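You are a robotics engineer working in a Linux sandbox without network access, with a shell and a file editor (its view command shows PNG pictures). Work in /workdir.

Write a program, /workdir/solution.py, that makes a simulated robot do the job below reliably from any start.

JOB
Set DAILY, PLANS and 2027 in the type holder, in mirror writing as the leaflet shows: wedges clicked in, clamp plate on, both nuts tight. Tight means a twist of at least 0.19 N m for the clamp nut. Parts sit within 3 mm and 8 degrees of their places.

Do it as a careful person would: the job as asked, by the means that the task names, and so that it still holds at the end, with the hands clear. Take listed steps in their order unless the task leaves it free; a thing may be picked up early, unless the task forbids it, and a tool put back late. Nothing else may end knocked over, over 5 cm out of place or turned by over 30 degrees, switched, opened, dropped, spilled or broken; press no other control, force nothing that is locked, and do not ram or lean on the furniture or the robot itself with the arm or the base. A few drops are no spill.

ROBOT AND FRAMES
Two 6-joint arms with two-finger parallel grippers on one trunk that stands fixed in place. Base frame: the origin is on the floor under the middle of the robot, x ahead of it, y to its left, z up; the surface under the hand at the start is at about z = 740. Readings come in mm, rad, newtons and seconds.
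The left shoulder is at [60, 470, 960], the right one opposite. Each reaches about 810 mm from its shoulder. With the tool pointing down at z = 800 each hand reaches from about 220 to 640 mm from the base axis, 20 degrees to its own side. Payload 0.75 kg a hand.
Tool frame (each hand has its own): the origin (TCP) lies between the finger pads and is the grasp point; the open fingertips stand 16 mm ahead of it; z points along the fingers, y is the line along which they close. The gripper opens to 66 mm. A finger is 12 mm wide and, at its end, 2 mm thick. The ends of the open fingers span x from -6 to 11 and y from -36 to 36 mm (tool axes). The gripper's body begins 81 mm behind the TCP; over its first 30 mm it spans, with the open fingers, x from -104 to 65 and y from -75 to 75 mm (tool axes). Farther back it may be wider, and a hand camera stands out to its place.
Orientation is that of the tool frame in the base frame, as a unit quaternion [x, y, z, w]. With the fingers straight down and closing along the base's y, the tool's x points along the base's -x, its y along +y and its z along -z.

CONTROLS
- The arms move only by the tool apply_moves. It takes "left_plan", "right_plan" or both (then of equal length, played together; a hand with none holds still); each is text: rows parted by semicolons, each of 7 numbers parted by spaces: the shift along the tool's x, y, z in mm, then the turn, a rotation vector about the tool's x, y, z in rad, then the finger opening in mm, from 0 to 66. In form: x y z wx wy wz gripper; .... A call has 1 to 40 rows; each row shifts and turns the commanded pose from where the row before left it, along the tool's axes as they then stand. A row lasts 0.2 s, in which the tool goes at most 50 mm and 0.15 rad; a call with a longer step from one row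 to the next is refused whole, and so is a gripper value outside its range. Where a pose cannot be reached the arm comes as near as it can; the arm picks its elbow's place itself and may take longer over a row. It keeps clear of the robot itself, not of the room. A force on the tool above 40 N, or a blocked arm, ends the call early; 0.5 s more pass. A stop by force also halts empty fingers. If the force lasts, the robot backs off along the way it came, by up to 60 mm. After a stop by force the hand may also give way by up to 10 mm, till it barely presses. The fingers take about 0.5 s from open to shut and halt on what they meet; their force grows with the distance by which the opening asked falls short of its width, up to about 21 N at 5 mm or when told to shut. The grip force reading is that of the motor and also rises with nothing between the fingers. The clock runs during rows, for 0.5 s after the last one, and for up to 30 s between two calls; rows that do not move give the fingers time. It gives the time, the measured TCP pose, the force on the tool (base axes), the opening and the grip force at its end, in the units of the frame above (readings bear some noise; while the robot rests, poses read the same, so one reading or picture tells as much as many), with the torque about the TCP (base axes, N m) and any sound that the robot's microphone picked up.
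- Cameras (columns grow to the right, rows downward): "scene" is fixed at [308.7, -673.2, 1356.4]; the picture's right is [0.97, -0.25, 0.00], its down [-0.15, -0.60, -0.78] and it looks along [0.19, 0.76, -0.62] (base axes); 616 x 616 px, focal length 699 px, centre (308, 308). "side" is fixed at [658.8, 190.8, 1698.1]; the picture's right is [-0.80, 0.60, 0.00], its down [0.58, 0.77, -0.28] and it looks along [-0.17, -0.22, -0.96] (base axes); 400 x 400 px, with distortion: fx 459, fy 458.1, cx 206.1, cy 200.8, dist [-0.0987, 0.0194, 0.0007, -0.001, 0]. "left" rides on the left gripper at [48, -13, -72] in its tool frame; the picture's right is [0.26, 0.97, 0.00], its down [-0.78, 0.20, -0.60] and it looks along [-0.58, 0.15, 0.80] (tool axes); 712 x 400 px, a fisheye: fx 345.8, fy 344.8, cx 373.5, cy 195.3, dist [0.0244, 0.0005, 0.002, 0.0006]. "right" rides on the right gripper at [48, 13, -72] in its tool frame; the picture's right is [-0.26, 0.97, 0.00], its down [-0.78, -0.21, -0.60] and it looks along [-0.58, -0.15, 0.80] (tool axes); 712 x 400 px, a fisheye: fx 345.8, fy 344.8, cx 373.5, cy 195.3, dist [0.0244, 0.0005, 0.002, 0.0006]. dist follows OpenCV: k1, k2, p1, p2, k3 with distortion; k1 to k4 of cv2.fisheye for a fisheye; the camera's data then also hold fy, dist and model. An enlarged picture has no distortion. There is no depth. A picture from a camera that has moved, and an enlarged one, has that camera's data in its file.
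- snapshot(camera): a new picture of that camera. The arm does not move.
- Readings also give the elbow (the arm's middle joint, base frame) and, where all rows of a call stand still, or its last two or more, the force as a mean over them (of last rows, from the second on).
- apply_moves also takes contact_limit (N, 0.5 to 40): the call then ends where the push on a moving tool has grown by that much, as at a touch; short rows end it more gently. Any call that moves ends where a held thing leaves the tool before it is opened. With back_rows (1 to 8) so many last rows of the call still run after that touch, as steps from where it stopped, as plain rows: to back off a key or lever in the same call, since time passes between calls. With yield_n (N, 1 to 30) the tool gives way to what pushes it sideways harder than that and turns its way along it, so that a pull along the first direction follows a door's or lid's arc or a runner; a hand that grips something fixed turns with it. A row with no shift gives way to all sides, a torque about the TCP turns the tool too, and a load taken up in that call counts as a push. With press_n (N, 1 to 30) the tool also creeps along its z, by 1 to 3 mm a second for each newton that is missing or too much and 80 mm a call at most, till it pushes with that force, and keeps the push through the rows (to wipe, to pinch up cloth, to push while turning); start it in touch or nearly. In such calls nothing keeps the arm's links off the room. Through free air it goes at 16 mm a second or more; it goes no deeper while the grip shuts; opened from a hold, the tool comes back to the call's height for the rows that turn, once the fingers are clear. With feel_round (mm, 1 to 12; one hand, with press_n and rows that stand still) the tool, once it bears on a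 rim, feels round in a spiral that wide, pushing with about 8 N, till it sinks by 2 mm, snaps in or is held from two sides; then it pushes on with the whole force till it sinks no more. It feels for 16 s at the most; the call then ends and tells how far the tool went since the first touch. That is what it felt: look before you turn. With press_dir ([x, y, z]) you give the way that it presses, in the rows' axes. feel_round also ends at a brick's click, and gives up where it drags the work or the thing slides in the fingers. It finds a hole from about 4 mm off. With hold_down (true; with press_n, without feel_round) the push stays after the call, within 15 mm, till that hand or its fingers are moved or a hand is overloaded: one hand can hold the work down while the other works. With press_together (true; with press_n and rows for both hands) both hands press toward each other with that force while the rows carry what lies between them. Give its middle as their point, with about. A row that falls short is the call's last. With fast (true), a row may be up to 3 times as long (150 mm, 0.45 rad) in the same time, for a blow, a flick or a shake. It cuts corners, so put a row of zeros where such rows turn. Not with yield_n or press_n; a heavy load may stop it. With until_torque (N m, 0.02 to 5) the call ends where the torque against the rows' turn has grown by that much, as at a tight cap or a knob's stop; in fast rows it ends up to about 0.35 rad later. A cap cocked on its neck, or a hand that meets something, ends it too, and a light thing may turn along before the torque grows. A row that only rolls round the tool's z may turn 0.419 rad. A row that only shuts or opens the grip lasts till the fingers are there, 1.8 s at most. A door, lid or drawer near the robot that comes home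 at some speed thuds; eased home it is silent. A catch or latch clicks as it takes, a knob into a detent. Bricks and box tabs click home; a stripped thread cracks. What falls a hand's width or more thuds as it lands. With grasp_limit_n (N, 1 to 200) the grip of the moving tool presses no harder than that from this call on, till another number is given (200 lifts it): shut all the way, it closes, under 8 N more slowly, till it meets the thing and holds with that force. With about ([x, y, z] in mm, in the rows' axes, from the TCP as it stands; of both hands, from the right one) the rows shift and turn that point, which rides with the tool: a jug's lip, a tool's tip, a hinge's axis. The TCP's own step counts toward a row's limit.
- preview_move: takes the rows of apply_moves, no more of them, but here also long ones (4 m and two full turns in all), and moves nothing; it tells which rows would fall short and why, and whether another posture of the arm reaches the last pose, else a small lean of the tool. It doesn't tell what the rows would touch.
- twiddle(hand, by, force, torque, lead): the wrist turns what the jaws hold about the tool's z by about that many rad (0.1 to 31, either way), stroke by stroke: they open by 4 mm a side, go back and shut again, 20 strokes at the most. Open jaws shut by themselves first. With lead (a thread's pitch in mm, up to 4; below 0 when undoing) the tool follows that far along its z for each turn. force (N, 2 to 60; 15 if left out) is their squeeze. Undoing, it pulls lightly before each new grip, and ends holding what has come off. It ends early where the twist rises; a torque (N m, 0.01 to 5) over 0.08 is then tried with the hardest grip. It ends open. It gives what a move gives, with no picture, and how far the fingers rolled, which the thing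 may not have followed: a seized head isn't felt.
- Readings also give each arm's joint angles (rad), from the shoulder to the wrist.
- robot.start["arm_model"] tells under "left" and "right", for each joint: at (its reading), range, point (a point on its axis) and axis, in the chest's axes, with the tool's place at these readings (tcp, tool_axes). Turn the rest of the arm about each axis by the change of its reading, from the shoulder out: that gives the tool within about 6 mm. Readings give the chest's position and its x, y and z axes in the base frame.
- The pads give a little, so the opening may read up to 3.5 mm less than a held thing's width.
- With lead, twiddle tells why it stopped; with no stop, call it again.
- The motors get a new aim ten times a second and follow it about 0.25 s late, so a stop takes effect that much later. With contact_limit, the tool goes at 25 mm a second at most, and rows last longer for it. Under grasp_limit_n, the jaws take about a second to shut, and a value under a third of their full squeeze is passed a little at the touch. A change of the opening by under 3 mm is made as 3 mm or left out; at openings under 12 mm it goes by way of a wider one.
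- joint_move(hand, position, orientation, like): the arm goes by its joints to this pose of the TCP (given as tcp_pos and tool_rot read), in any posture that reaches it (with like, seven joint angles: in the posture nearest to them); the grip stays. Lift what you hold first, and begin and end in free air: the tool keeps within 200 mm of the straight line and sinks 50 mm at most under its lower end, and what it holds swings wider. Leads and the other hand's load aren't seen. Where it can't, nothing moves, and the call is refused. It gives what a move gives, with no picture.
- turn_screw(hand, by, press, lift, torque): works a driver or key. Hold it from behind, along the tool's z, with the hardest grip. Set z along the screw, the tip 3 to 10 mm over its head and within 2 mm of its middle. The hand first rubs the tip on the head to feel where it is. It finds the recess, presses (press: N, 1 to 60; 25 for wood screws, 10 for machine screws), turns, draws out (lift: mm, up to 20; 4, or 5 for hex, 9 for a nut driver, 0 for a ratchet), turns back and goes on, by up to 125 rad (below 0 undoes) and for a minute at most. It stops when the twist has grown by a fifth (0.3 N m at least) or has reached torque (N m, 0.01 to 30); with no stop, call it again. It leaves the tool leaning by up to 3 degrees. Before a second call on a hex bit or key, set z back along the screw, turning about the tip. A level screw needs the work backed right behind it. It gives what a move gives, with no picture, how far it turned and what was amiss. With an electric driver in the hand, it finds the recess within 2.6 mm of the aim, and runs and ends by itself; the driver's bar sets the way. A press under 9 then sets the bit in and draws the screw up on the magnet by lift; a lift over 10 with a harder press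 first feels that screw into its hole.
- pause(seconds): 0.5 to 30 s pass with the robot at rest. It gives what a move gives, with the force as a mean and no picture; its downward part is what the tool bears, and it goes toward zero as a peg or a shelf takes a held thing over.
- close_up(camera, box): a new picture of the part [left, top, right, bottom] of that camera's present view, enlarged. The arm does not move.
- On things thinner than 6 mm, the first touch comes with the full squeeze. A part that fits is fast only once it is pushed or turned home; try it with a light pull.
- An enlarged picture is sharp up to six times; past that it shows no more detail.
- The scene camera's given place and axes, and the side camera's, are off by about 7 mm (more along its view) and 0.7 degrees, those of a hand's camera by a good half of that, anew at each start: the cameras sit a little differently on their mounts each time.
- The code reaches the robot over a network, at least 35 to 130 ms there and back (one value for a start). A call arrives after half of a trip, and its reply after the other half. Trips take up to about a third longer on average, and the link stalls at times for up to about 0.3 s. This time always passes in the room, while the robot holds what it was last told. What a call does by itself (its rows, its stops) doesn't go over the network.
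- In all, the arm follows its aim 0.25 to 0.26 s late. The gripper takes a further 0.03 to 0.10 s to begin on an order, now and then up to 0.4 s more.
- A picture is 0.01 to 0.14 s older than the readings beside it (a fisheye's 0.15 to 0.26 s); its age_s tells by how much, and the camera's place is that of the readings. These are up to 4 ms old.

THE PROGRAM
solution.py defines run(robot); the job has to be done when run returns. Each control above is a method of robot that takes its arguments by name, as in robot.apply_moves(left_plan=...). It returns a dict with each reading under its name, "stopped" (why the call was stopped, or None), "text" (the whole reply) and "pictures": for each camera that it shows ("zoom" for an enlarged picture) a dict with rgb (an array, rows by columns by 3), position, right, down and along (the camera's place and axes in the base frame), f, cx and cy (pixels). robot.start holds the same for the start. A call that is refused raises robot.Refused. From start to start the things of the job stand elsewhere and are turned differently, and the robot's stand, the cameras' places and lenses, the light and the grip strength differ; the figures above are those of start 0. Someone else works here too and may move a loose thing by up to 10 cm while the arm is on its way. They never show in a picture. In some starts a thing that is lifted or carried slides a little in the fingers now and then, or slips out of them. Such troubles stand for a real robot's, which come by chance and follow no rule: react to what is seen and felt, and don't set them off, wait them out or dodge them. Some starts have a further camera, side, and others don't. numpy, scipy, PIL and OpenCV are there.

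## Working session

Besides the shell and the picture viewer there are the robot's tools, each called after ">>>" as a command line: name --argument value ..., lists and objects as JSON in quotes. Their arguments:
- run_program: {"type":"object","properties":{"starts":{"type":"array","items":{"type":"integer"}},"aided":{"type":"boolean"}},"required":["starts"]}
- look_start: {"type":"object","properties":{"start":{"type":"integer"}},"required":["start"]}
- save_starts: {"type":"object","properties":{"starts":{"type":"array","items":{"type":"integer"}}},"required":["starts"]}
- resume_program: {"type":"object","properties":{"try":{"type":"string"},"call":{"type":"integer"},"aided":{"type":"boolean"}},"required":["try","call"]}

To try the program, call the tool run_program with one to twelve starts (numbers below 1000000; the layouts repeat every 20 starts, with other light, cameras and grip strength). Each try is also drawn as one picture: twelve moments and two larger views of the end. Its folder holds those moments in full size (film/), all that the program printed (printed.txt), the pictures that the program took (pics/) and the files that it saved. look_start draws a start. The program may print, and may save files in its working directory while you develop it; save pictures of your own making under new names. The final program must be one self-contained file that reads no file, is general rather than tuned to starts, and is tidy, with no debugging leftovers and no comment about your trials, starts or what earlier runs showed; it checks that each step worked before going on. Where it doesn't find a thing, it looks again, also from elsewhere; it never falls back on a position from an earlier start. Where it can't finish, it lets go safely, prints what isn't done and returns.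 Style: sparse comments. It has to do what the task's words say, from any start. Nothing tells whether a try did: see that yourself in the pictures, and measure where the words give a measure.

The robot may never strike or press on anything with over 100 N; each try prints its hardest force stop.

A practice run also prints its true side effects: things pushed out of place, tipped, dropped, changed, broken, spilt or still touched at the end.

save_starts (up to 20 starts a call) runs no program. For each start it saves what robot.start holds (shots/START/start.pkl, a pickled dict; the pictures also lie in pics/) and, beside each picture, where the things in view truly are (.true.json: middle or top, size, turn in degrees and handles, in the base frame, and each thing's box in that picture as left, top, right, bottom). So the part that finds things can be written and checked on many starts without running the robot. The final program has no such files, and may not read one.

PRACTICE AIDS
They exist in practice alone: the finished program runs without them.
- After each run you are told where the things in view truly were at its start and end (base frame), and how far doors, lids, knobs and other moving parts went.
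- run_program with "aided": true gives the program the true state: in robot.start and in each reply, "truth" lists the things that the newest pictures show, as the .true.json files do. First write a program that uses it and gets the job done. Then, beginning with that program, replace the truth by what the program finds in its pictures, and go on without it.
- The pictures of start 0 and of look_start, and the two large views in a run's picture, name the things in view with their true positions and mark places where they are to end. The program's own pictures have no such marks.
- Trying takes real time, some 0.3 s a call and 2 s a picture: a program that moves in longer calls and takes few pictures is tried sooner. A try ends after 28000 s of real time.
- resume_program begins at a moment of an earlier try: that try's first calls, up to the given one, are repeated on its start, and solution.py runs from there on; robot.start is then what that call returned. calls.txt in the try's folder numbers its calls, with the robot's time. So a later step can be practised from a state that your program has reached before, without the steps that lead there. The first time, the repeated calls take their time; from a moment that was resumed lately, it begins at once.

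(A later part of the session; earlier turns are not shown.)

View /tmp/m.png

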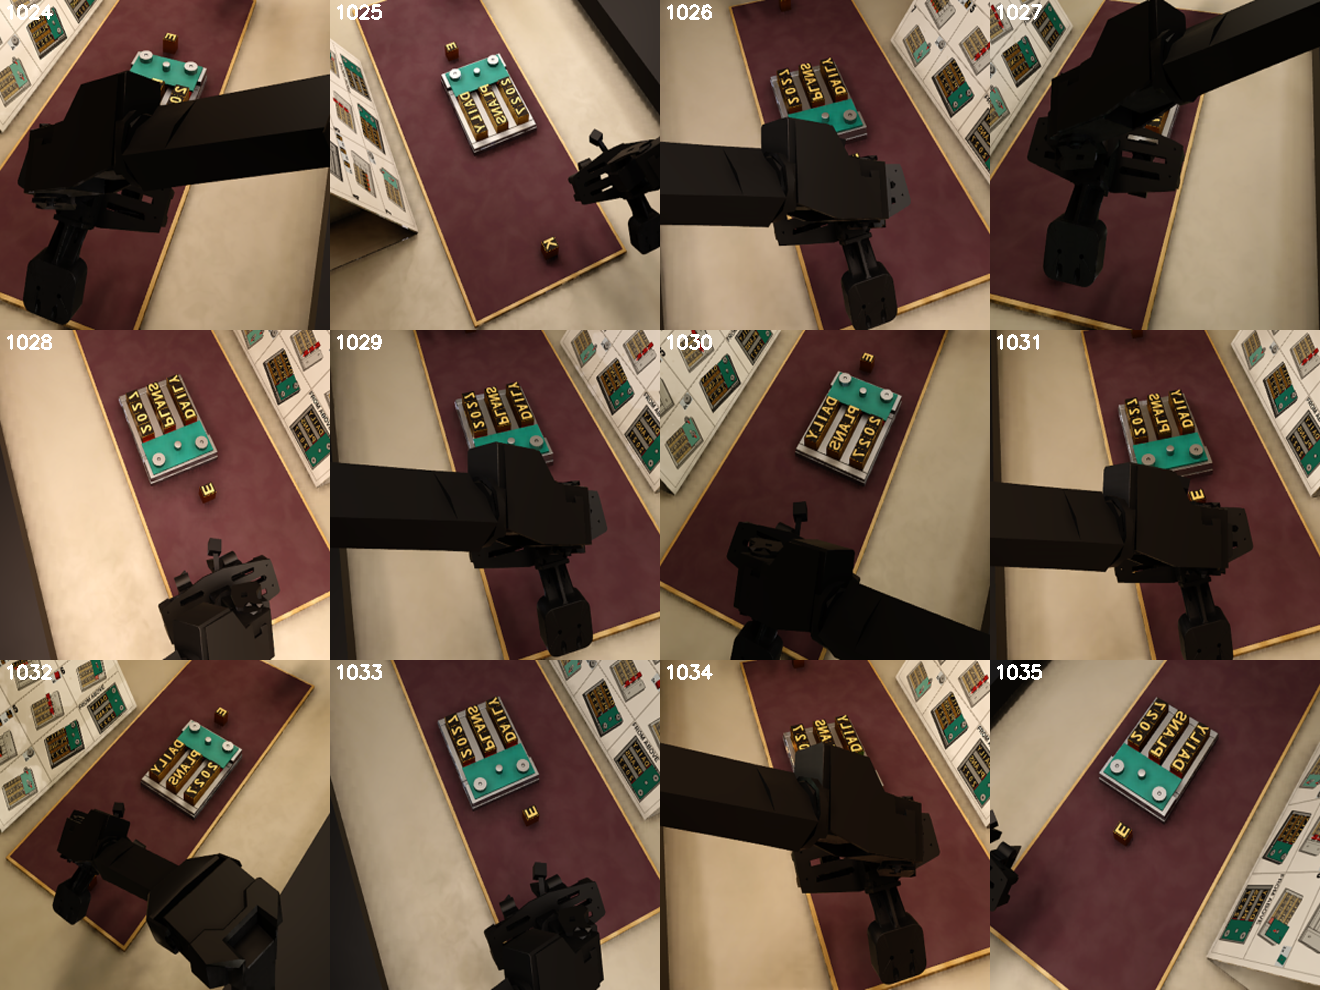

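```bash
cd /workdir && cat src/d_job.py | sed -n 400,780p
```

```text
        With a nudge, the part comes down that far short of y and first finds what stands ahead of it."""
        def tilted(dx, dy, z):
            return shift(x - CHANNEL + dx, y + dy, z) @ twist([0, 0, 0, 0, -0.12, 0]) @ shift(x=12.5) @ inv(arm.held)

        def edge():
            return apply(arm.held, [-12.5, 0, 0])
        self.travel(arm, tilted(3.5, -nudge, 56))
        self.check(arm)
        arm.settle(tilted(3.5, -nudge, 49), edge(), FAIR * [1.3, 1.3, 2, 1, 1, 1], 3)
        ahead, force = (1.0, (0, 0.5, 0)) if nudge else (0, TOUCH)
        for _ in range(3):
            arm.settle(tilted(3.5, -nudge, 27), edge(), FAIR, 2)
            self.check(arm)
            arm.settle(tilted(3.5, -nudge, 23.5), edge(), FINE * [1.5, 2, 1.4, 1.5, 1.5, 1.2], 4)
            if nudge:
                arm.step(tilted(3.5, ahead, 23.5), edge(), FAIR, force)
            arm.step(tilted(3, ahead, 16.5), edge(), FAIR, force)
            arm.step(tilted(-1, ahead, 16), edge(), FAIR, force)
            arm.step(flat(x - 1.5, y + ahead, FLOOR) @ inv(arm.held), edge(), FINE, (*force[:2], -2))
            if (arm.tool @ arm.held)[2, 3] < FLOOR + 4.5:
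                return
            arm.step(shift(z=8) @ arm.tool, edge(), FAIR, TOUCH)
        raise Failed('%s did not go into its channel' % arm.part.kind.name)

    def place_of(self, index, k):
        widths = [KINDS[name].size[1] for name in ROWS[index][1][::-1]]
        return Y_END - sum(widths[:k]) - widths[k] / 2

    def slide(self, arm, index):
        """Pushes the held block, the last of its row, toward the closed end as far as the arm reaches; lets it go."""
        x, row, bottom = ROWS[index][0], self.rows[index], arm.held[:3, 3]

        def at(y):
            return flat(x, y, FLOOR - 1) @ inv(arm.held)

        def now():
            return (arm.tool @ arm.held)[1, 3]
        home = self.place_of(index, len(row) - 1)
        goal = next((y for y in np.arange(home, now(), -1.0) if arm.room(at(y)) > 0.4), now())
        for _ in range(8):
            if now() > goal - 4:
                break
            arm.step(at(min(now() + 14, goal)), bottom, FAIR, (0, 0.5, -1))
        for _ in range(3 if goal == home else 0):
            arm.step(at(home + 1.5), bottom, FAIR, (0, 1.8, -1))
            if now() > home - 0.8:
                break
        arm.step(at(now()), bottom, FAIR, (0, 0, -1.5))
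        self.check(arm)
        T = arm.tool @ arm.held
        if T[2, 3] > FLOOR + 6 or abs(T[0, 3] - x) > 2.5:
            raise Failed('%s came out of its channel' % arm.part.kind.name)
        self.release(arm, flat(x, T[1, 3], FLOOR), 34)
        for k in range(len(row) - 2, -1, -1):
            packed = row[k + 1].xy[1] + (row[k].kind.size[1] + row[k + 1].kind.size[1]) / 2
            row[k].pose = flat(x, min(max(row[k].xy[1], packed), self.place_of(index, k)), FLOOR)

    def close_row(self, index):
        """Takes the last block again where it stands, and slides the row shut with it."""
        part, x = self.rows[index][-1], ROWS[index][0]
        ends = part.pose, flat(x, self.place_of(index, len(self.rows[index]) - 1), FLOOR)
        options = [(arm, grasp(90 * arm.sign, 35, 3, 18)) for arm in (self.left, self.right)]
        arm, local = max(options, key=lambda o: (min(o[0].room(ends[0] @ o[1]), 0.4), o[0].room(ends[1] @ o[1])))
        self.pick(arm, part, local)
        self.slide(arm, index)

    def slot(self, arm, index, kind, local, packed=False):
        """The y nearest to a row's last block, as it stands or when packed, at which the arm can lower the next one."""
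        row, x, half = self.rows[index], ROWS[index][0], kind.size[1] / 2
        top = Y_END - 7
        if row:
            last = self.place_of(index, len(row) - 1) - 2 if packed else row[-1].xy[1]
            top = last - row[-1].kind.size[1] / 2 - (6 if arm is self.right else 9)
        return next((y for y in np.arange(top - half, Y_STOP + half + 5, -1.0) if arm.room(flat(x, y, FLOOR) @ local) > 0.44), None)

    def set_type(self, index, name):
        def options(part):
            arms = (self.right, self.left) if part.xy[1] < 0 else (self.left, self.right)
            grasps = ((arm, usual_grasp(part.kind, 90 * arm.sign, lean)) for arm in arms for lean in (33, 36, 39))
            return (option for option in grasps if self.slot(option[0], index, part.kind, option[1], True) is not None)
        arm, part, local = self.fetch(name, options)
        if self.slot(arm, index, part.kind, local) is None:
            self.close_row(index)
        y = self.slot(arm, index, part.kind, local)
        if y is None:
            raise Failed('there is no room for %s' % name)
        self.pick(arm, part, local)
        self.lower_into_channel(arm, ROWS[index][0], y)
        self.rows[index].append(part)
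        self.slide(arm, index)
        return arm

    def finish_row(self, arm, index):
        """Checks that every block of a row stands in its place, and makes the row a landmark."""
        x, row = ROWS[index][0], self.rows[index]
        for dx, y in ((0, 10), (-25, 25), (0, -5), (-25, 10)):
            arm.asked = 66
            self.travel(arm, self.viewpoint(arm, min(x, 30) + dx, y, 115))
            view = self.check(arm)
            poses = [self.measure(view, part) for part in row]
            if any(T is None for T in poses):
                continue
            for part, T in zip(row, poses):
                part.pose = flat(*T[:2, 3], FLOOR, yaw_of(T))
            if row[-1].xy[1] > self.place_of(index, len(row) - 1) - 1.2:
                for part in row:
                    part.landmark = Edges(apply(part.pose, part.kind.segments), 2.5, 'light', FITTED)
                return
            self.close_row(index)
            self.park(self.other(arm))
        raise Failed('the blocks of %s are not all in their places' % ROWS[index][1])

    def set_wedge(self, index, part=None):
        """Lowers a loose wedge into a row, or lifts the given one out and lowers it again."""
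        arm, last, local = self.right, self.rows[index][-1], usual_grasp(KINDS['wedge'], 90, 30)
        x, y = ROWS[index][0], last.xy[1] - last.kind.size[1] / 2 - 11
        part = part or self.fetch('wedge', lambda _: [(arm, local)])[1]
        self.pick(arm, part, local)
        snaps = arm.snaps
        self.lower_into_channel(arm, x, y, 3.5)
        self.release(arm, flat(x, y - 0.5, FLOOR), 34, 30)
        part.secured = arm.snaps > snaps
        return part

    def press_wedge(self, part):
        """Lays the edge of the shut fingers across the wedge's middle and presses until it is heard to snap in."""
        arm, R, edge = self.right, leaning(90, 27), FINGERTIPS + [0, -2, 0]
        edgewise = R @ rotm([0, 0, -np.pi / 2])

        def at(z):
            return pose(edgewise, np.r_[part.xy, z] - edgewise @ edge)
        self.park(self.left)
        self.approach(arm, tips_at([*part.xy, 60], R), 0)
        self.check(arm)
        arm.go(at(56))
        arm.settle(at(49), edge, FAIR, 2)
        arm.settle(at(37), edge, FAIR * [1, 1, 1, 1.5, 0.5, 2], 3)
        snaps = arm.snaps
        try:
            for force in (3, 10, 16, 22, 28):
                arm.step(at(BED - 1), edge, FAIR, (0, 0, -force))
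                if arm.snaps > snaps or apply(arm.tool, edge)[2] > BED + 6:
                    break
        finally:
            part.secured = arm.snaps > snaps
        arm.go(at(62), pace=10)

    def wedge_row(self, index):
        wedge = self.placed('wedge', ROWS[index][0]) or self.set_wedge(index)
        for attempt in range(4):
            if attempt == 2 and not wedge.secured:
                self.set_wedge(index, wedge)
            if not wedge.secured:
                self.press_wedge(wedge)
        if not wedge.secured:
            raise Failed('the wedge of %s did not click in' % ROWS[index][1])

    # The clamp

    def set_plate(self):
        def options(part):
            def merit(local):
                ends = part.pose @ local, PLATE_PLACE @ local
                return min(self.left.room(T) for T in ends) - 0.3 * (np.ptp([self.left.solve(T)[5] for T in ends]) > np.pi)
            grasps = sorted((usual_grasp(part.kind, h, 28) for h in range(-20, 110, 3)), key=merit, reverse=True)
            return [(self.left, local) for local in grasps if self.left.room(PLATE_PLACE @ local) > 0.4]
        arm, part, local = self.fetch('plate', options)
        self.pick(arm, part, local)

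        def at(z, aside=(0, 0)):
            return shift(*aside, z - BED) @ PLATE_PLACE @ inv(arm.held)

        def between_holes():
            return apply(arm.held, [14, 0, 0])
        arm.go(shift(z=70) @ arm.tool, at(75), at(60))
        self.check(arm)
        arm.settle(at(47), between_holes(), FAIR, 2)
        for aside in SEARCH[:8] * 1.3:
            self.check(arm)
            arm.settle(at(43.5, aside), between_holes(), np.array([0.7, 0.7, 1.5, 1.2, 1.2, 0.6]))
            for z in (37, 30, BED):
                arm.step(at(z, aside), between_holes(), FINE, TOUCH)
            if (arm.tool @ arm.held)[2, 3] < BED + 6:
                break
            arm.step(at(47), between_holes(), FAIR, TOUCH)
        else:
            raise Failed('the plate did not go over the studs')
        self.release(arm, PLATE_PLACE, 30, 50)
        return part

    def check_plate(self, part):
        arm = self.right
        self.park(self.left)
        self.approach(arm, self.viewpoint(arm, 0, -55, 95), 66)
        T = self.measure(self.check(arm), part)
        if T is None or np.linalg.norm(T[:2, 3] - PLATE_PLACE[:2, 3]) > 3:
            part.fitted = False
            raise Failed('the plate does not lie in its place')
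        part.pose = shift(*np.clip(T[:2, 3] - PLATE_PLACE[:2, 3], -0.7, 0.7)) @ PLATE_PLACE
        part.landmark = Edges(apply(part.pose, part.kind.segments[:4]), 4, 'green', FITTED)

    def start_nut(self, stud):
        """Feels the stud's top with the nut's rim, then seeks the spot where the nut sinks below that height."""
        def options(part):
            return [(self.right, usual_grasp(part.kind, heading, 24)) for heading in (58, 40, 75, 20, 95, 0)]
        arm, part, local = self.fetch('nut', options)
        self.pick(arm, part, local)
        arm.held = arm.held @ flat(0, 0, 0, heading_of(inv(arm.held)) - np.radians(58))

        def at(z, aside=(0, 0)):
            return flat(*np.add(stud, aside), z) @ inv(arm.held)

        def sink(aside, tolerance):
            bottom = arm.held[:3, 3]
            arm.settle(at(top + 2.2, aside), bottom, np.array([tolerance, tolerance, 1.2, 1.5, 1.5, 3]))
            for depth in (2, 5):
                arm.step(at(top - depth, aside), bottom, FINE * [0.6, 0.6, 1, 1, 1.5, 3], TOUCH)
            return (arm.tool @ arm.held)[2, 3]
        top = STUD_TOP + 1
        self.travel(arm, at(60))
        self.check(arm)
        arm.settle(at(48, (0, -6)), arm.held[:3, 3], FAIR, 2)
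        self.check(arm)
        top = sink((0, -6), 1.5)
        for aside in SEARCH if abs(top - STUD_TOP) < 3.5 else ():
            arm.step(shift(z=top + 4 - (arm.tool @ arm.held)[2, 3]) @ arm.tool, arm.held[:3, 3], FAIR, TOUCH)
            if sink(aside, 0.5) < top - 1.7:
                self.check(arm)
                if np.linalg.norm((arm.tool @ arm.held)[:2, 3] - stud) < 3:
                    self.release(arm, flat(*stud, NUT_SEAT + 3.5), 36, 30)
                    return part
        raise Failed('the nut did not go onto its stud')

    def above_nut(self, part, roll):
        """The hand's pose for turning a nut. At no roll the grip lies across the arm's reach."""
        arm = self.right
        x, y = (apply(flat(*arm.state[6:10]), part.pose[:3, 3]) - arm.points[0])[:2]
        for lean in range(15):
            R = leaning(np.degrees(np.arctan2(y, x) - arm.state[9]), lean) @ rotm([0, 0, np.pi])
            T = tips_at([*part.xy, NUT_SEAT + 4 + lean / 7], R)
            if arm.room(T) > 0.5:
                break
        return T @ flat(0, 0, 0, roll)

    def roll_over(self, part):
        return yaw_of(inv(self.above_nut(part, 0)) @ self.right.tool)

    def grip_nut(self, part, roll):
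        arm, play = self.right, max(0, 2 - part.turned / 12)
        goal = shift(z=1.4 * play) @ self.above_nut(part, roll)
        for _ in range(3):
            if arm.roll(arm.solve(goal)[5] - arm.q[5], 0.4, 34) or np.hypot(*arm.miss(goal, FINGERTIPS)[:2]) > 6:
                arm.lift_off(34, goal[2, 3] + 24 - arm.tool[2, 3])
            if arm.tool[2, 3] > goal[2, 3] + 10:
                arm.settle(shift(z=22) @ goal, FINGERTIPS, FAIR * 2, 2)
                arm.register(self.look(arm), self.outlines())
                arm.settle(shift(z=16) @ goal, FINGERTIPS, FAIR * [1.3, 1.3, 1.6, 1, 1, 2], 4)
            arm.settle(goal, FINGERTIPS, np.array([1.8, 1.8, 2 + 0.4 * play, 2, 2, 4]), 10)
            arm.grip(0)
            if 19 < arm.opening < 26:
                return
            arm.lift_off(34, 24)
        raise Failed('no grip on a nut')

    def on_stud(self, part, slack):
        arm = self.right
        for y in (-75, -95, -60):
            self.travel(arm, self.viewpoint(arm, -0.8 * part.xy[0], y, 85))
            if self.measure(self.check(arm), part, slack) is not None:
                return True
        return False

    def run_down(self, part):
        """Spins a nut stroke by stroke until it bears, and returns a roll at which the fingers lie on its flats."""
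        arm = self.right
        for k in range(26):
            self.grip_nut(part, FIRST_ROLL)
            before, press = arm.q[5], 7 * (k < 2)
            if press:
                arm.lean_on((0, 0, -press))
            stopped = arm.roll(2.4, 0.2, until_torque=0.12)
            part.turned += arm.q[5] - before
            end = self.roll_over(part)
            if stopped or np.linalg.norm(apply(arm.tool, FINGERTIPS)[:2] - part.xy) > 4:
                arm.lift_off(34, 24)
            elif press:
                arm.lean_on((0, 0, press))
            if 'torque' in stopped and end < FIRST_ROLL + 1.2 and part.turned > THREAD - 4:
                return end
        raise Failed('a nut did not run down')

    def twist_nut(self, part, flats):
        """Twists in small steps until, in two strokes running, the nut has stood up to more than the wanted torque.
        A stroke ends at a high torque, or where the fingers ride up from the nut's flats."""
        arm, firm = self.right, 0
        for k in range(10):
            self.grip_nut(part, wrap(flats + 0.08, np.pi / 4) - 0.15)
            twists, openings = [], [arm.opening]
            while len(twists) < 6:
                stopped = arm.roll(0.079, 0.02)
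                twists.append(arm.torque - ROLL_FRICTION)
                openings.append(arm.opening)
                riding = arm.opening > min(openings) + 0.6
                if stopped or riding or max(twists) > 1.8 * TIGHT:
                    break
            flats = self.roll_over(part) - 0.05 - 0.17 * (arm.opening - NUT_FLATS)
            arm.lift_off(34, 24)
            firm = firm + 1 if max(twists) > TIGHT * (1.8 if not riding else 1.2 if k < 4 else 1) else 0
            if firm == 2:
                return True
        return False

    def tighten(self, part):
        arm = self.right
        self.park(self.left)
        self.approach(arm, shift(z=35) @ self.above_nut(part, FIRST_ROLL), 34)
        if not any(self.twist_nut(part, self.run_down(part)) for _ in range(2)):
            raise Failed('a nut could not be twisted tight')
        part.pose = flat(*part.xy, NUT_SEAT)
        part.secured = self.on_stud(part, 4.5)
        if not part.secured:
            raise Failed('a nut is not seen on its seat')

    def set_row(self, index):
        arm = self.right
        for name in ROWS[index][1][::-1][len(self.rows[index]):]:
            arm = self.set_type(index, name)
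        if not self.rows[index][-1].landmark:
            self.finish_row(arm, index)

    def placed(self, name, x):
        return next((p for p in self.parts if p.fitted and p.kind.name == name and abs(p.xy[0] - x) < 15), None)

    def proceed(self):
        for index in range(3):
            self.set_row(index)
        for index in range(3):
            self.wedge_row(index)
        plate = self.placed('plate', 0) or self.set_plate()
        if not plate.landmark:
            self.check_plate(plate)
        for stud in STUDS:
            nut = self.placed('nut', stud[0]) or self.start_nut(stud)
            if not nut.secured:
                self.tighten(nut)
        self.park(self.right)

    def give_up(self):
        for action in (self.free_hands, lambda: self.park(self.right), lambda: self.park(self.left)):
            try:
                action()
            except (Failed, self.robot.Refused) as trouble:
                print('Trouble:', trouble)
        done = [part.kind.name for part in self.parts if part.secured or part.landmark]
        steps = [('setting ' + text, len(row) == len(text) and row[-1].landmark) for row, (_, text) in zip(self.rows, ROWS)]
        steps += [('clicking the wedges in', done.count('wedge') == 3), ('putting the plate on', 'plate' in done),
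                  ('tightening the nuts', done.count('nut') == 2)]
        print('Not done:', ', '.join(name for name, finished in steps if not finished) or 'clearing the hands')

    def work(self, fresh=True):
        setbacks, best = 0, 0
        while setbacks < 4:
            try:
                if fresh:
                    self.recover()
                return self.proceed()
            except (Failed, self.robot.Refused) as trouble:
                print('Trouble:', trouble)
                progress = sum(part.fitted for part in self.parts)
                setbacks, best, fresh = 1 if progress > best else setbacks + 1, max(best, progress), True
        self.give_up()


def run(robot):
    Job(robot).work()
```

```bash
cd /workdir && cat src/a_geom.py | cut -c1-200 && cat src/c_arm.py && cat dev/build.py
```

```text
"""Sets DAILY / PLANS / 2027 in the type holder, wedges the rows, fits the clamp plate and tightens its nuts.

Everything is measured in the holder's frame (mm): origin on the mat under its middle, x toward the far
row, y toward the closed end of the channels, z up. The hand cameras tell each arm where it truly is.
"""
from itertools import product

import cv2
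import numpy as np
from numpy.lib.stride_tricks import sliding_window_view
from scipy import ndimage as ndi
from scipy.linalg import block_diag
from scipy.optimize import least_squares
from scipy.spatial.transform import Rotation

ROWS = ((45.0, 'DAILY'), (0.0, 'PLANS'), (-45.0, '2027'))
FLOOR, STOP, RAIL, BED, STUD_TOP = 12.0, 18.0, 20.0, 28.0, 41.0
CHANNEL, Y_END, Y_STOP = 13.2, 80.4, -43.6
HALF_SIZE = (68.6, 92.6)
STUDS = ((-44.0, -70.7), (44.0, -70.7))
TIP = 16.0
WORKSPACE = (470.0, 0.0, 749.0)

# Outlines of the mirrored type faces, in tenths of a millimetre.
GLYPHS = {
    'D': '-94 -81 93 -82 97 -76 97 -4 82 45 57 67 20 79 -28 77 -66 60 -84 41 -94 11 / -61 -36 -61 -3 -55 16 '
         '-41 30 -22 38 30 36 53 20 63 1 64 -38 60 -43 -55 -44',
    'A': '-94 -81 92 -24 97 -17 97 21 -78 79 -92 80 -95 47 -50 34 -44 22 -45 -26 -53 -33 -95 -47 / -14 -17 -10'
         ' 23 42 9 56 1 -8 -21',
    'I': '-93 -24 -83 -25 93 -24 97 -20 97 16 93 20 -92 20',
    'L': '-95 70 -92 -72 96 -70 95 -29 -58 -28 -61 -23 -61 71',
    'Y': '-95 -17 -18 -21 84 -79 95 -80 96 -42 33 -11 22 1 96 42 97 77 90 79 -19 17 -93 17',
    'P': '-94 -77 -58 -81 96 -79 95 26 82 58 70 71 53 77 18 79 -8 66 -31 25 -29 -23 -32 -35 -95 -38 / 2 -36 1 '
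         '5 6 25 20 36 42 39 52 35 63 21 65 -32 58 -36',
    'N': '-94 -80 92 -82 97 -77 97 -35 -11 24 -38 42 92 44 97 48 97 77 -92 79 -95 38 -90 28 31 -36 38 -43 32 '
         '-46 -92 -46',
    'S': '-81 -58 -55 -79 -45 -80 -40 -75 -35 -42 -48 -36 -56 -27 -64 -6 -64 16 -53 39 -35 41 -17 22 -4 -38 10'
         ' -61 29 -71 52 -72 76 -62 91 -40 97 -12 97 21 91 50 70 71 52 75 46 71 45 38 61 28 68 13 65 -20 56 '
         '-31 38 -30 27 -16 14 43 -4 72 -27 81 -51 81 -67 75 -86 53 -95 25 -91 -35',
    '2': '-94 -65 -68 -66 -48 -56 -19 -30 17 14 34 24 55 23 66 11 63 -15 40 -27 43 -62 52 -64 66 -59 89 -38 97'
         ' -15 97 17 90 41 67 61 24 61 4 50 -20 26 -29 10 -60 -16 -63 -13 -61 65 -93 65',
    '0': '-95 -13 -79 -46 -53 -61 -31 -66 36 -66 65 -57 85 -42 96 -17 95 22 75 49 46 60 -32 61 -72 47 -86 33 '
         '-95 12 / -64 5 -56 15 -41 21 15 24 51 19 65 8 68 -2 64 -13 51 -24 -10 -29 -45 -25 -55 -20 -63 -11',
    '7': '-94 -38 -63 -39 -30 -30 16 -7 53 20 61 21 64 16 64 -65 92 -69 97 -65 97 63 67 65 28 40 -33 10 -55 4 '
         '-92 1',
    'E': '-92 -78 96 -77 97 70 64 70 62 -35 25 -36 21 -32 20 62 8 65 -14 61 -14 -32 -18 -36 -56 -36 -61 -30 '
         '-60 76 -91 79 -95 75',
    'K': '-94 -80 95 -81 96 -41 25 -43 19 -37 97 33 97 68 89 70 52 39 23 7 10 5 -9 24 -21 27 -25 35 -58 55 -87'
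         ' 80 -96 79 -96 38 -10 -22 -11 -28 -27 -41 -92 -41 -96 -48',
}


class Failed(Exception):
    pass


def rotm(v):
    return Rotation.from_rotvec(np.asarray(v, float)).as_matrix()


def rotv(R):
    return Rotation.from_matrix(R).as_rotvec()


def pose(R, p):
    T = np.eye(4)
    T[:3, :3], T[:3, 3] = R, p
    return T


def shift(x=0.0, y=0.0, z=0.0):
    return pose(np.eye(3), [x, y, z])


def flat(x, y, z=0.0, yaw=0.0):
    return pose(rotm([0, 0, yaw]), [x, y, z])


def twist(d):
    return pose(rotm(d[3:]), d[:3])


def nudged(T, d):
    return pose(rotm(d[3:]) @ T[:3, :3], T[:3, 3] + d[:3])


def untwist(T):
    return np.r_[T[:3, 3], rotv(T[:3, :3])]


def inv(T):
    return pose(T[:3, :3].T, -T[:3, :3].T @ T[:3, 3])


def apply(T, X):
    return np.asarray(X, float) @ T[:3, :3].T + T[:3, 3]


def yaw_of(T):
    return np.arctan2(T[1, 0] - T[0, 1], T[0, 0] + T[1, 1])


def heading_of(tool):
    return yaw_of(tool * [1, -1, -1, 1])


def wrap(angle, period=2 * np.pi):
    return (angle + period / 2) % period - period / 2


def spread(*sigmas):
    return np.diag(np.square(np.array(sigmas, float)))


def leaning(heading, lean):
    """Tool axes for fingers that lean from straight down toward a heading (degrees), camera on the upper side."""
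    down = np.diag([1.0, -1.0, -1.0])
    return rotm([0, 0, np.radians(heading)]) @ rotm([0, -np.radians(lean), 0]) @ down


def tips_at(point, R):
    return pose(R, np.asarray(point, float) - TIP * R[:, 2])
JOINTS = [0, 1, 3, 4, 5, 6]
SUBSETS = [np.array([k >> j & 1 for j in range(6)], bool) for k in range(1, 64)]
SCATTER = np.array([1.5, 2.0, 4.0, 3.0, 3.0, 3.0]) * 1e-3
# How far a joint's command has to lead it when it rises and when it falls, and by how much that may vary.
LEADS = np.array([[6, -8, -3, 5, 2, 5], [-6, -38, -19, -1, -3, -5]]) * 1e-3
LEADS_VARY = np.array([7, 12, 11, 7, 9, 7]) * 1e-3
LEARNING = np.array([0.5, 0.6, 0.3, 0.25, 0.25, 0.2])
STIFFNESS = np.array([43, 265, 227, 10.4, 37, 10.4])
STRAIGHT_ELBOW = 0.197
LOCAL_ERROR = spread(1.5, 1.5, 1.5, 0.008, 0.008, 0.008)
MIDDLE = [173, 0, 573, 400]
FINGERTIPS = np.array([0, 0, TIP])


class Interrupted(Failed):
    pass


class Arm:
    """One arm: its kinematics, an estimate of where its hand truly is, and moves that allow for its friction."""

    def __init__(self, robot, side):
        self.robot, self.side, self.sign = robot, side, 1 if side == 'right' else -1
        model, chest = robot.start['arm_model'][side], np.array(robot.start['chest position'])
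        self.at, self.limits = np.array(model['at'])[JOINTS], np.array(model['range'])[JOINTS]
        self.points, self.axes = np.array(model['point'])[JOINTS] + chest, np.array(model['axis'])[JOINTS]
        self.axes /= np.linalg.norm(self.axes, axis=1, keepdims=True)
        self.home = pose(Rotation.from_matrix(np.transpose(model['tool_axes'])).as_matrix(), model['tcp'] + chest)
        self.snaps = 0
        self.read(robot.start)
        self.command, self.asked = self.chain(self.q), min(self.opening, 66)
        self.mount = inv(self.command) @ stated_pose(robot.start['pictures'][side])
        self.rising, self.falling, self.way = *LEADS, np.ones(6)
        # Joint offsets, the holder's place and yaw in the base frame, and a local error of the tool.
        self.state = np.r_[np.zeros(6), WORKSPACE, np.zeros(7)]
        self.cov = block_diag(spread(0.007, 0.006, 0.009, 0.05, 0.03, 0.04), spread(10, 10, 3.5, 0.03), LOCAL_ERROR)
        self.last_look = self.command
        self.part, self.held, self.calibrated = None, None, False

    def read(self, reply):
        self.reply, self.opening = reply, reply[self.side + '_opening']
        self.snaps += 'snap' in reply.get('text', '').partition('heard')[2]
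        q = np.array(reply[self.side + '_joint angles'])[JOINTS]
        T, J = self.chain(q, True)
        self.q = q + J[:3].T @ np.linalg.solve(J[:3] @ J[:3].T + 1e3 * np.eye(3), reply[self.side + '_tcp_pos'] - T[:3, 3])

    def chain(self, q, jacobian=False):
        T, axes, points = np.eye(4), [], []
        for axis, point, R in zip(self.axes, self.points, rotm(self.axes * (q - self.at)[:, None])):
            axes.append(T[:3, :3] @ axis)
            points.append(apply(T, point))
            T = T @ pose(R, point - R @ point)
        T = T @ self.home
        return (T, np.vstack([np.cross(axes, T[:3, 3] - points).T, np.transpose(axes)])) if jacobian else T

    def inverse(self, T, q):
        q, weight = np.array(q), np.array([1, 1, 1, 200, 200, 200.0])
        for _ in range(40):
            now, J = self.chain(q, True)
            error, J = weight * np.r_[T[:3, 3] - now[:3, 3], rotv(T[:3, :3] @ now[:3, :3].T)], J * weight[:, None]
            if np.abs(error).max() < 0.005:
                break
            step = np.linalg.solve(J.T @ J + 4 * np.eye(6), J.T @ error)
            q += step * min(1, 0.3 / np.abs(step).max())
            q[2] = max(q[2], STRAIGHT_ELBOW + 0.02)
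        return q

    def tool_at(self, q, state=None):
        state = self.state if state is None else state
        return nudged(inv(flat(*state[6:10])) @ self.chain(q + state[:6]), state[10:])

    @property
    def tool(self):
        return self.tool_at(self.q)

    def solve(self, goal, near=None):
        T, offsets = flat(*self.state[6:10]) @ nudged(goal, -self.state[10:]), self.state[:6]
        if near is not None:
            return self.inverse(T, near + offsets) - offsets
        x, y = (T[:3, 3] - 200 * T[:3, 2] - self.points[0])[:2]
        waist, roll = self.axes[0, 2] * (np.arctan2(y, x) + np.array([0, np.pi - heading_of(T)]))
        q = self.inverse(T, [waist, 0.6, 1.2, 0, 1.2, roll]) - offsets
        return np.r_[q[:5], wrap(q[5])]

    def room(self, goal):
        """How far the arm is from being stretched, from a joint's limit and from a straight wrist (rad)."""
        q = self.solve(goal)
        if np.abs(untwist(inv(goal) @ self.tool_at(q))).max() > 0.1:
            return -1.0
        limit = np.minimum(q - self.limits[:, 0], self.limits[:, 1] - q).min()
        return min(q[2] - STRAIGHT_ELBOW, 3 * limit + 0.25, q[4] + 0.2)

    def send(self, commands, **options):
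        rows = []
        for T in commands:
            whole = untwist(inv(self.command) @ T)
            n = int(max(np.linalg.norm(whole[:3]) / 49, np.linalg.norm(whole[3:]) / 0.148)) + 1
            for k in range(n):
                row = np.round(untwist(inv(self.command) @ T) / (n - k), 5)
                self.command = self.command @ twist(row)
                rows.append(' '.join('%.5f' % v for v in row) + ' %.1f' % self.asked)
        for k in range(0, len(rows), 40):
            self.read(self.robot.apply_moves(**{self.side + '_plan': '; '.join(rows[k:k + 40])}, **options))
            if self.reply['stopped'] or 'out of reach' in self.reply['text']:
                self.command = self.chain(self.at_ease())
                raise Interrupted(self.reply['stopped'] or 'a pose was out of reach')

    def load(self, q):
        """Sag and friction of the two joints at the shoulder grow with the hand's distance from it."""
        lever = np.linalg.norm((self.chain(q)[:3, 3] - self.points[0])[:2]) / 600
        return np.array([lever, lever, 1, 1, 1, 1])

    def at_ease(self):
        return self.q + (self.rising + self.falling) / 2 * self.load(self.q)

    def anchor(self):
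        """Makes the commanded pose known exactly, by one absolute move on the spot."""
        q = self.at_ease()
        self.command = self.chain(q)
        orientation = Rotation.from_matrix(self.command[:3, :3]).as_quat()
        self.read(self.robot.joint_move(hand=self.side, position=self.command[:3, 3].tolist(),
                                        orientation=orientation.tolist(), like=np.insert(q, 2, 0).tolist()))

    def follow(self, path, still=0, push=None):
        """Plays joint angles as rows. Against something, push gives the joints' further leads at the end;
        in free air, what is left of the error corrects the usual leads."""
        if (np.abs(path - self.limits.mean(1)) > np.ptp(self.limits, axis=1) / 2).any():
            raise Failed('a pose is out of reach')
        band = (self.rising - self.falling) / 4
        lead = (self.inverse(self.command, self.q) - self.q) / self.load(self.q)
        lead = np.clip(lead, self.falling + band, self.rising - band)
        commands, before, moved = [], self.q, np.zeros(6, bool)
        for k, q in enumerate(path, 1):
            moving = np.abs(q - before) > 2e-5
            self.way = np.where(moving, np.sign(q - before), self.way)
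            lead = np.where(moving, np.where(self.way > 0, self.rising, self.falling), lead)
            commands.append(self.chain(q + lead * self.load(q) + (0 if push is None else push * k / len(path))))
            before, moved = q, moved | moving
        self.send(commands + commands[-1:] * still)
        if push is None:
            change = moved * np.clip(LEARNING * (path[-1] - self.q), -0.008, 0.008)
            leads = [self.rising + change * (self.way > 0), self.falling + change * (self.way < 0)]
            rising, falling = np.clip(leads, LEADS - LEADS_VARY, LEADS + LEADS_VARY)
            crossed = np.maximum(falling + 0.003 - rising, 0)
            self.rising, self.falling = rising + crossed * (self.way < 0), falling - crossed * (self.way > 0)

    def line(self, q, goal, pace):
        """Joint angles that take the TCP along a straight line while the wrist's joints turn evenly."""
        start, change = self.tool_at(q)[:3, 3], self.solve(goal) - q
        way = goal[:3, 3] - start
        n = int(max(np.linalg.norm(way) / pace, np.abs(change).max() / 0.1)) + 3
        shares = [s * s * (3 - 2 * s) for s in np.arange(1, n + 1) / n]
        return [self.solve(pose(self.tool_at(q + s * change)[:3, :3], start + s * way), q + s * change) for s in shares]

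    def go(self, *goals, pace=22.0):
        path = [self.q]
        for goal in goals:
            path += self.line(path[-1], goal, pace)
        self.follow(path[1:], 1)

    def miss(self, goal, point, q=None):
        now = self.tool if q is None else self.tool_at(q)
        return np.r_[apply(goal, point) - apply(now, point), np.degrees(rotv(goal[:3, :3] @ now[:3, :3].T))]

    def leads_for(self, force, point):
        T, J = self.chain(self.q + self.state[:6], True)
        force = rotm([0, 0, self.state[9]]) @ force
        return J.T @ np.r_[force, np.cross(T[:3, :3] @ point, force)] / 1000 / STIFFNESS

    def step(self, goal, point, tolerance, force=None):
        """A short move by those joints that are worth moving; tolerance is in mm and degrees at the point.
        A move that is to touch something names the force (N) that the point adds."""
        exact = self.solve(goal, self.q)
        J = np.stack([self.miss(goal, point, exact + 1e-3 * e) for e in np.eye(6)], 1) * 1e3 / np.c_[tolerance]
        options = []
        for subset in SUBSETS:
            q = self.q.copy()
            q[subset] = exact[subset] - np.linalg.lstsq(J[:, subset], J[:, ~subset] @ (q - exact)[~subset], None)[0]
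            scatter = subset * SCATTER * np.where((q - self.q) * self.way < 0, 1.6, 1)
            options.append((np.square(J @ (q - exact)).sum() + np.square(J * scatter).sum(), q))
        change = min(options, key=lambda option: option[0])[1] - self.q
        n = int(np.clip(max(np.abs(change).max() / 0.016, np.linalg.norm(force or 0) / 4), 2, 7)) + 1
        self.follow([self.q + change * k / n for k in range(1, n + 1)], 0, force and self.leads_for(force, point))

    def settle(self, goal, point, tolerance, tries=5):
        for _ in range(tries):
            if (np.abs(self.miss(goal, point)) <= tolerance).all():
                break
            self.step(goal, point, tolerance)
        return np.abs(self.miss(goal, point) / tolerance).max()

    def grip(self, opening):
        self.asked = opening
        self.send([self.command] * 2)

    def roll(self, angle, pace, opening=None, **options):
        """Rolls the hand about its own axis, after any change of the grip. Returns why the call was stopped, if it was."""
        n, changing = int(abs(angle) / pace) + 1, opening not in (None, self.asked)
        self.asked = opening or self.asked
        rows = ['0 0 0 0 0 %.5f %.1f' % (a, self.asked) for a in [0] * 2 * changing + [angle / n] * n]
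        self.read(self.robot.apply_moves(**{self.side + '_plan': '; '.join(rows)}, **options))
        self.command = self.chain(self.at_ease()) if self.reply['stopped'] else self.command @ flat(0, 0, 0, angle)
        return self.reply['stopped'] or ''

    def lift_off(self, opening, rise):
        self.asked = opening
        self.send([self.chain(self.at_ease())] * 2)
        self.go(shift(z=rise) @ self.tool, pace=6)
        self.anchor()

    def lean_on(self, force):
        """Adds a force (N) at the fingertips to the command, against something that is fixed."""
        self.send([self.chain(self.inverse(self.command, self.q) + self.leads_for(force, FINGERTIPS))])

    @property
    def torque(self):
        """What the wrist's motor puts into a roll, its own friction included (N m)."""
        return -self.chain(self.q)[:3, 2] @ self.reply[self.side + '_moment']

    def look(self, box=None):
        reply = self.robot.close_up(camera=self.side, box=box) if box else self.robot.snapshot(camera=self.side)
        picture, now = reply['pictures']['zoom' if box else self.side], self.chain(self.q)
        moved = untwist(inv(self.last_look) @ now)
        kept = np.exp(-0.03 - np.linalg.norm(moved[:3]) / 150 - np.linalg.norm(moved[3:]) / 0.6)
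        scale = np.r_[np.ones(10), np.full(6, kept)]
        self.state, self.cov, self.last_look = self.state * scale, self.cov * np.outer(scale, scale), now
        self.cov[6:, 6:] += block_diag(spread(0.3, 0.3, 0, 0.002), (1 - kept ** 2) * LOCAL_ERROR)
        view = View(picture, self.tool @ self.mount)
        view.cover_fingers(self.tool, self.opening)
        return view

    def register(self, view, outlines):
        """Corrects the estimate of the hand's pose by outlines of known place; False if they don't fit the view."""
        steps = np.diag(np.sqrt(np.diag(self.cov))) * 0.01
        J = np.stack([untwist(self.tool @ inv(self.tool_at(self.q, self.state + s))) / s.sum() for s in steps], 1)
        expected = J @ self.cov @ J.T
        per_mm = view.picture['f'] / view.camera[2, 3]
        searches = ((4, 0), (10, 0)) if np.trace(expected[:2, :2]) < 30 else ((10, 0), (18, 0), (18, -12), (18, 12))
        fits = [view.fit(outlines, shift(z=z), 4 * expected, int(per_mm * reach) + 2) for reach, z in searches]
        T, cov, count, share = max(fits, key=lambda fit: fit[2])
        if count < 25 or share < (0.3 if np.linalg.norm(apply(T, self.tool[:3, 3]) - self.tool[:3, 3]) < 2 else 0.4):
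            return False
        gain = self.cov @ J.T @ np.linalg.inv(expected + 6 * cov + spread(0.15, 0.15, 0.3, 0.006, 0.006, 0.002))
        self.state = self.state + gain @ untwist(T)
        self.cov = (np.eye(16) - gain @ J) @ self.cov
        view.camera = self.tool @ self.mount
        return True

    def calibrate(self, view):
        """Finds the camera's true place on the hand from the two fingertips against a bright ground."""
        self.mount = inv(self.chain(self.q)) @ stated_pose(view.picture)
        view.camera = self.tool @ self.mount
        tips = np.array([(6, side * (self.opening / 2 + 0.2), TIP) for side in (-1, 1)])
        found = [view.fingertip(self.tool @ shift(*tip), side) for side, tip in zip((-1, 1), tips)]
        fit = least_squares(lambda d: (view.pixels(tips - d, self.tool) - found).ravel(), np.zeros(3))
        if np.abs(fit.fun).max() > 5 or np.linalg.norm(fit.x) > 20:
            return False
        self.mount, self.calibrated = shift(*fit.x) @ self.mount, True
        view.camera = self.tool @ self.mount
        return True
"""build.py [--final] [--exp file] [--resume RUN CALL]"""
import sys,glob,pickle,zlib,base64
a=sys.argv
s='\n\n'.join(open(f).read() for f in sorted(glob.glob('/workdir/src/*.py')))
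if '--final' not in a:
    r=None
    if '--resume' in a:
        i=a.index('--resume'); c=int(a[i+2]); C=pickle.load(open(f'/workdir/runs/{a[i+1]}/log.pkl','rb'))['check']
        r=(c,base64.b64encode(zlib.compress(C[c])).decode())
    s+='\nRESUME=%r\nQUIET=%r\n'%(r,open('/workdir/dev/quiet.txt').read().split())
    if '--exp' in a: s+=open(a[a.index('--exp')+1]).read()
    elif r: s+='def experiment(job): job.work(False)\n'
    s+=open('/workdir/dev/tail.py').read()
open('/workdir/solution.py','w').write(s); compile(s,'solution.py','exec')
```

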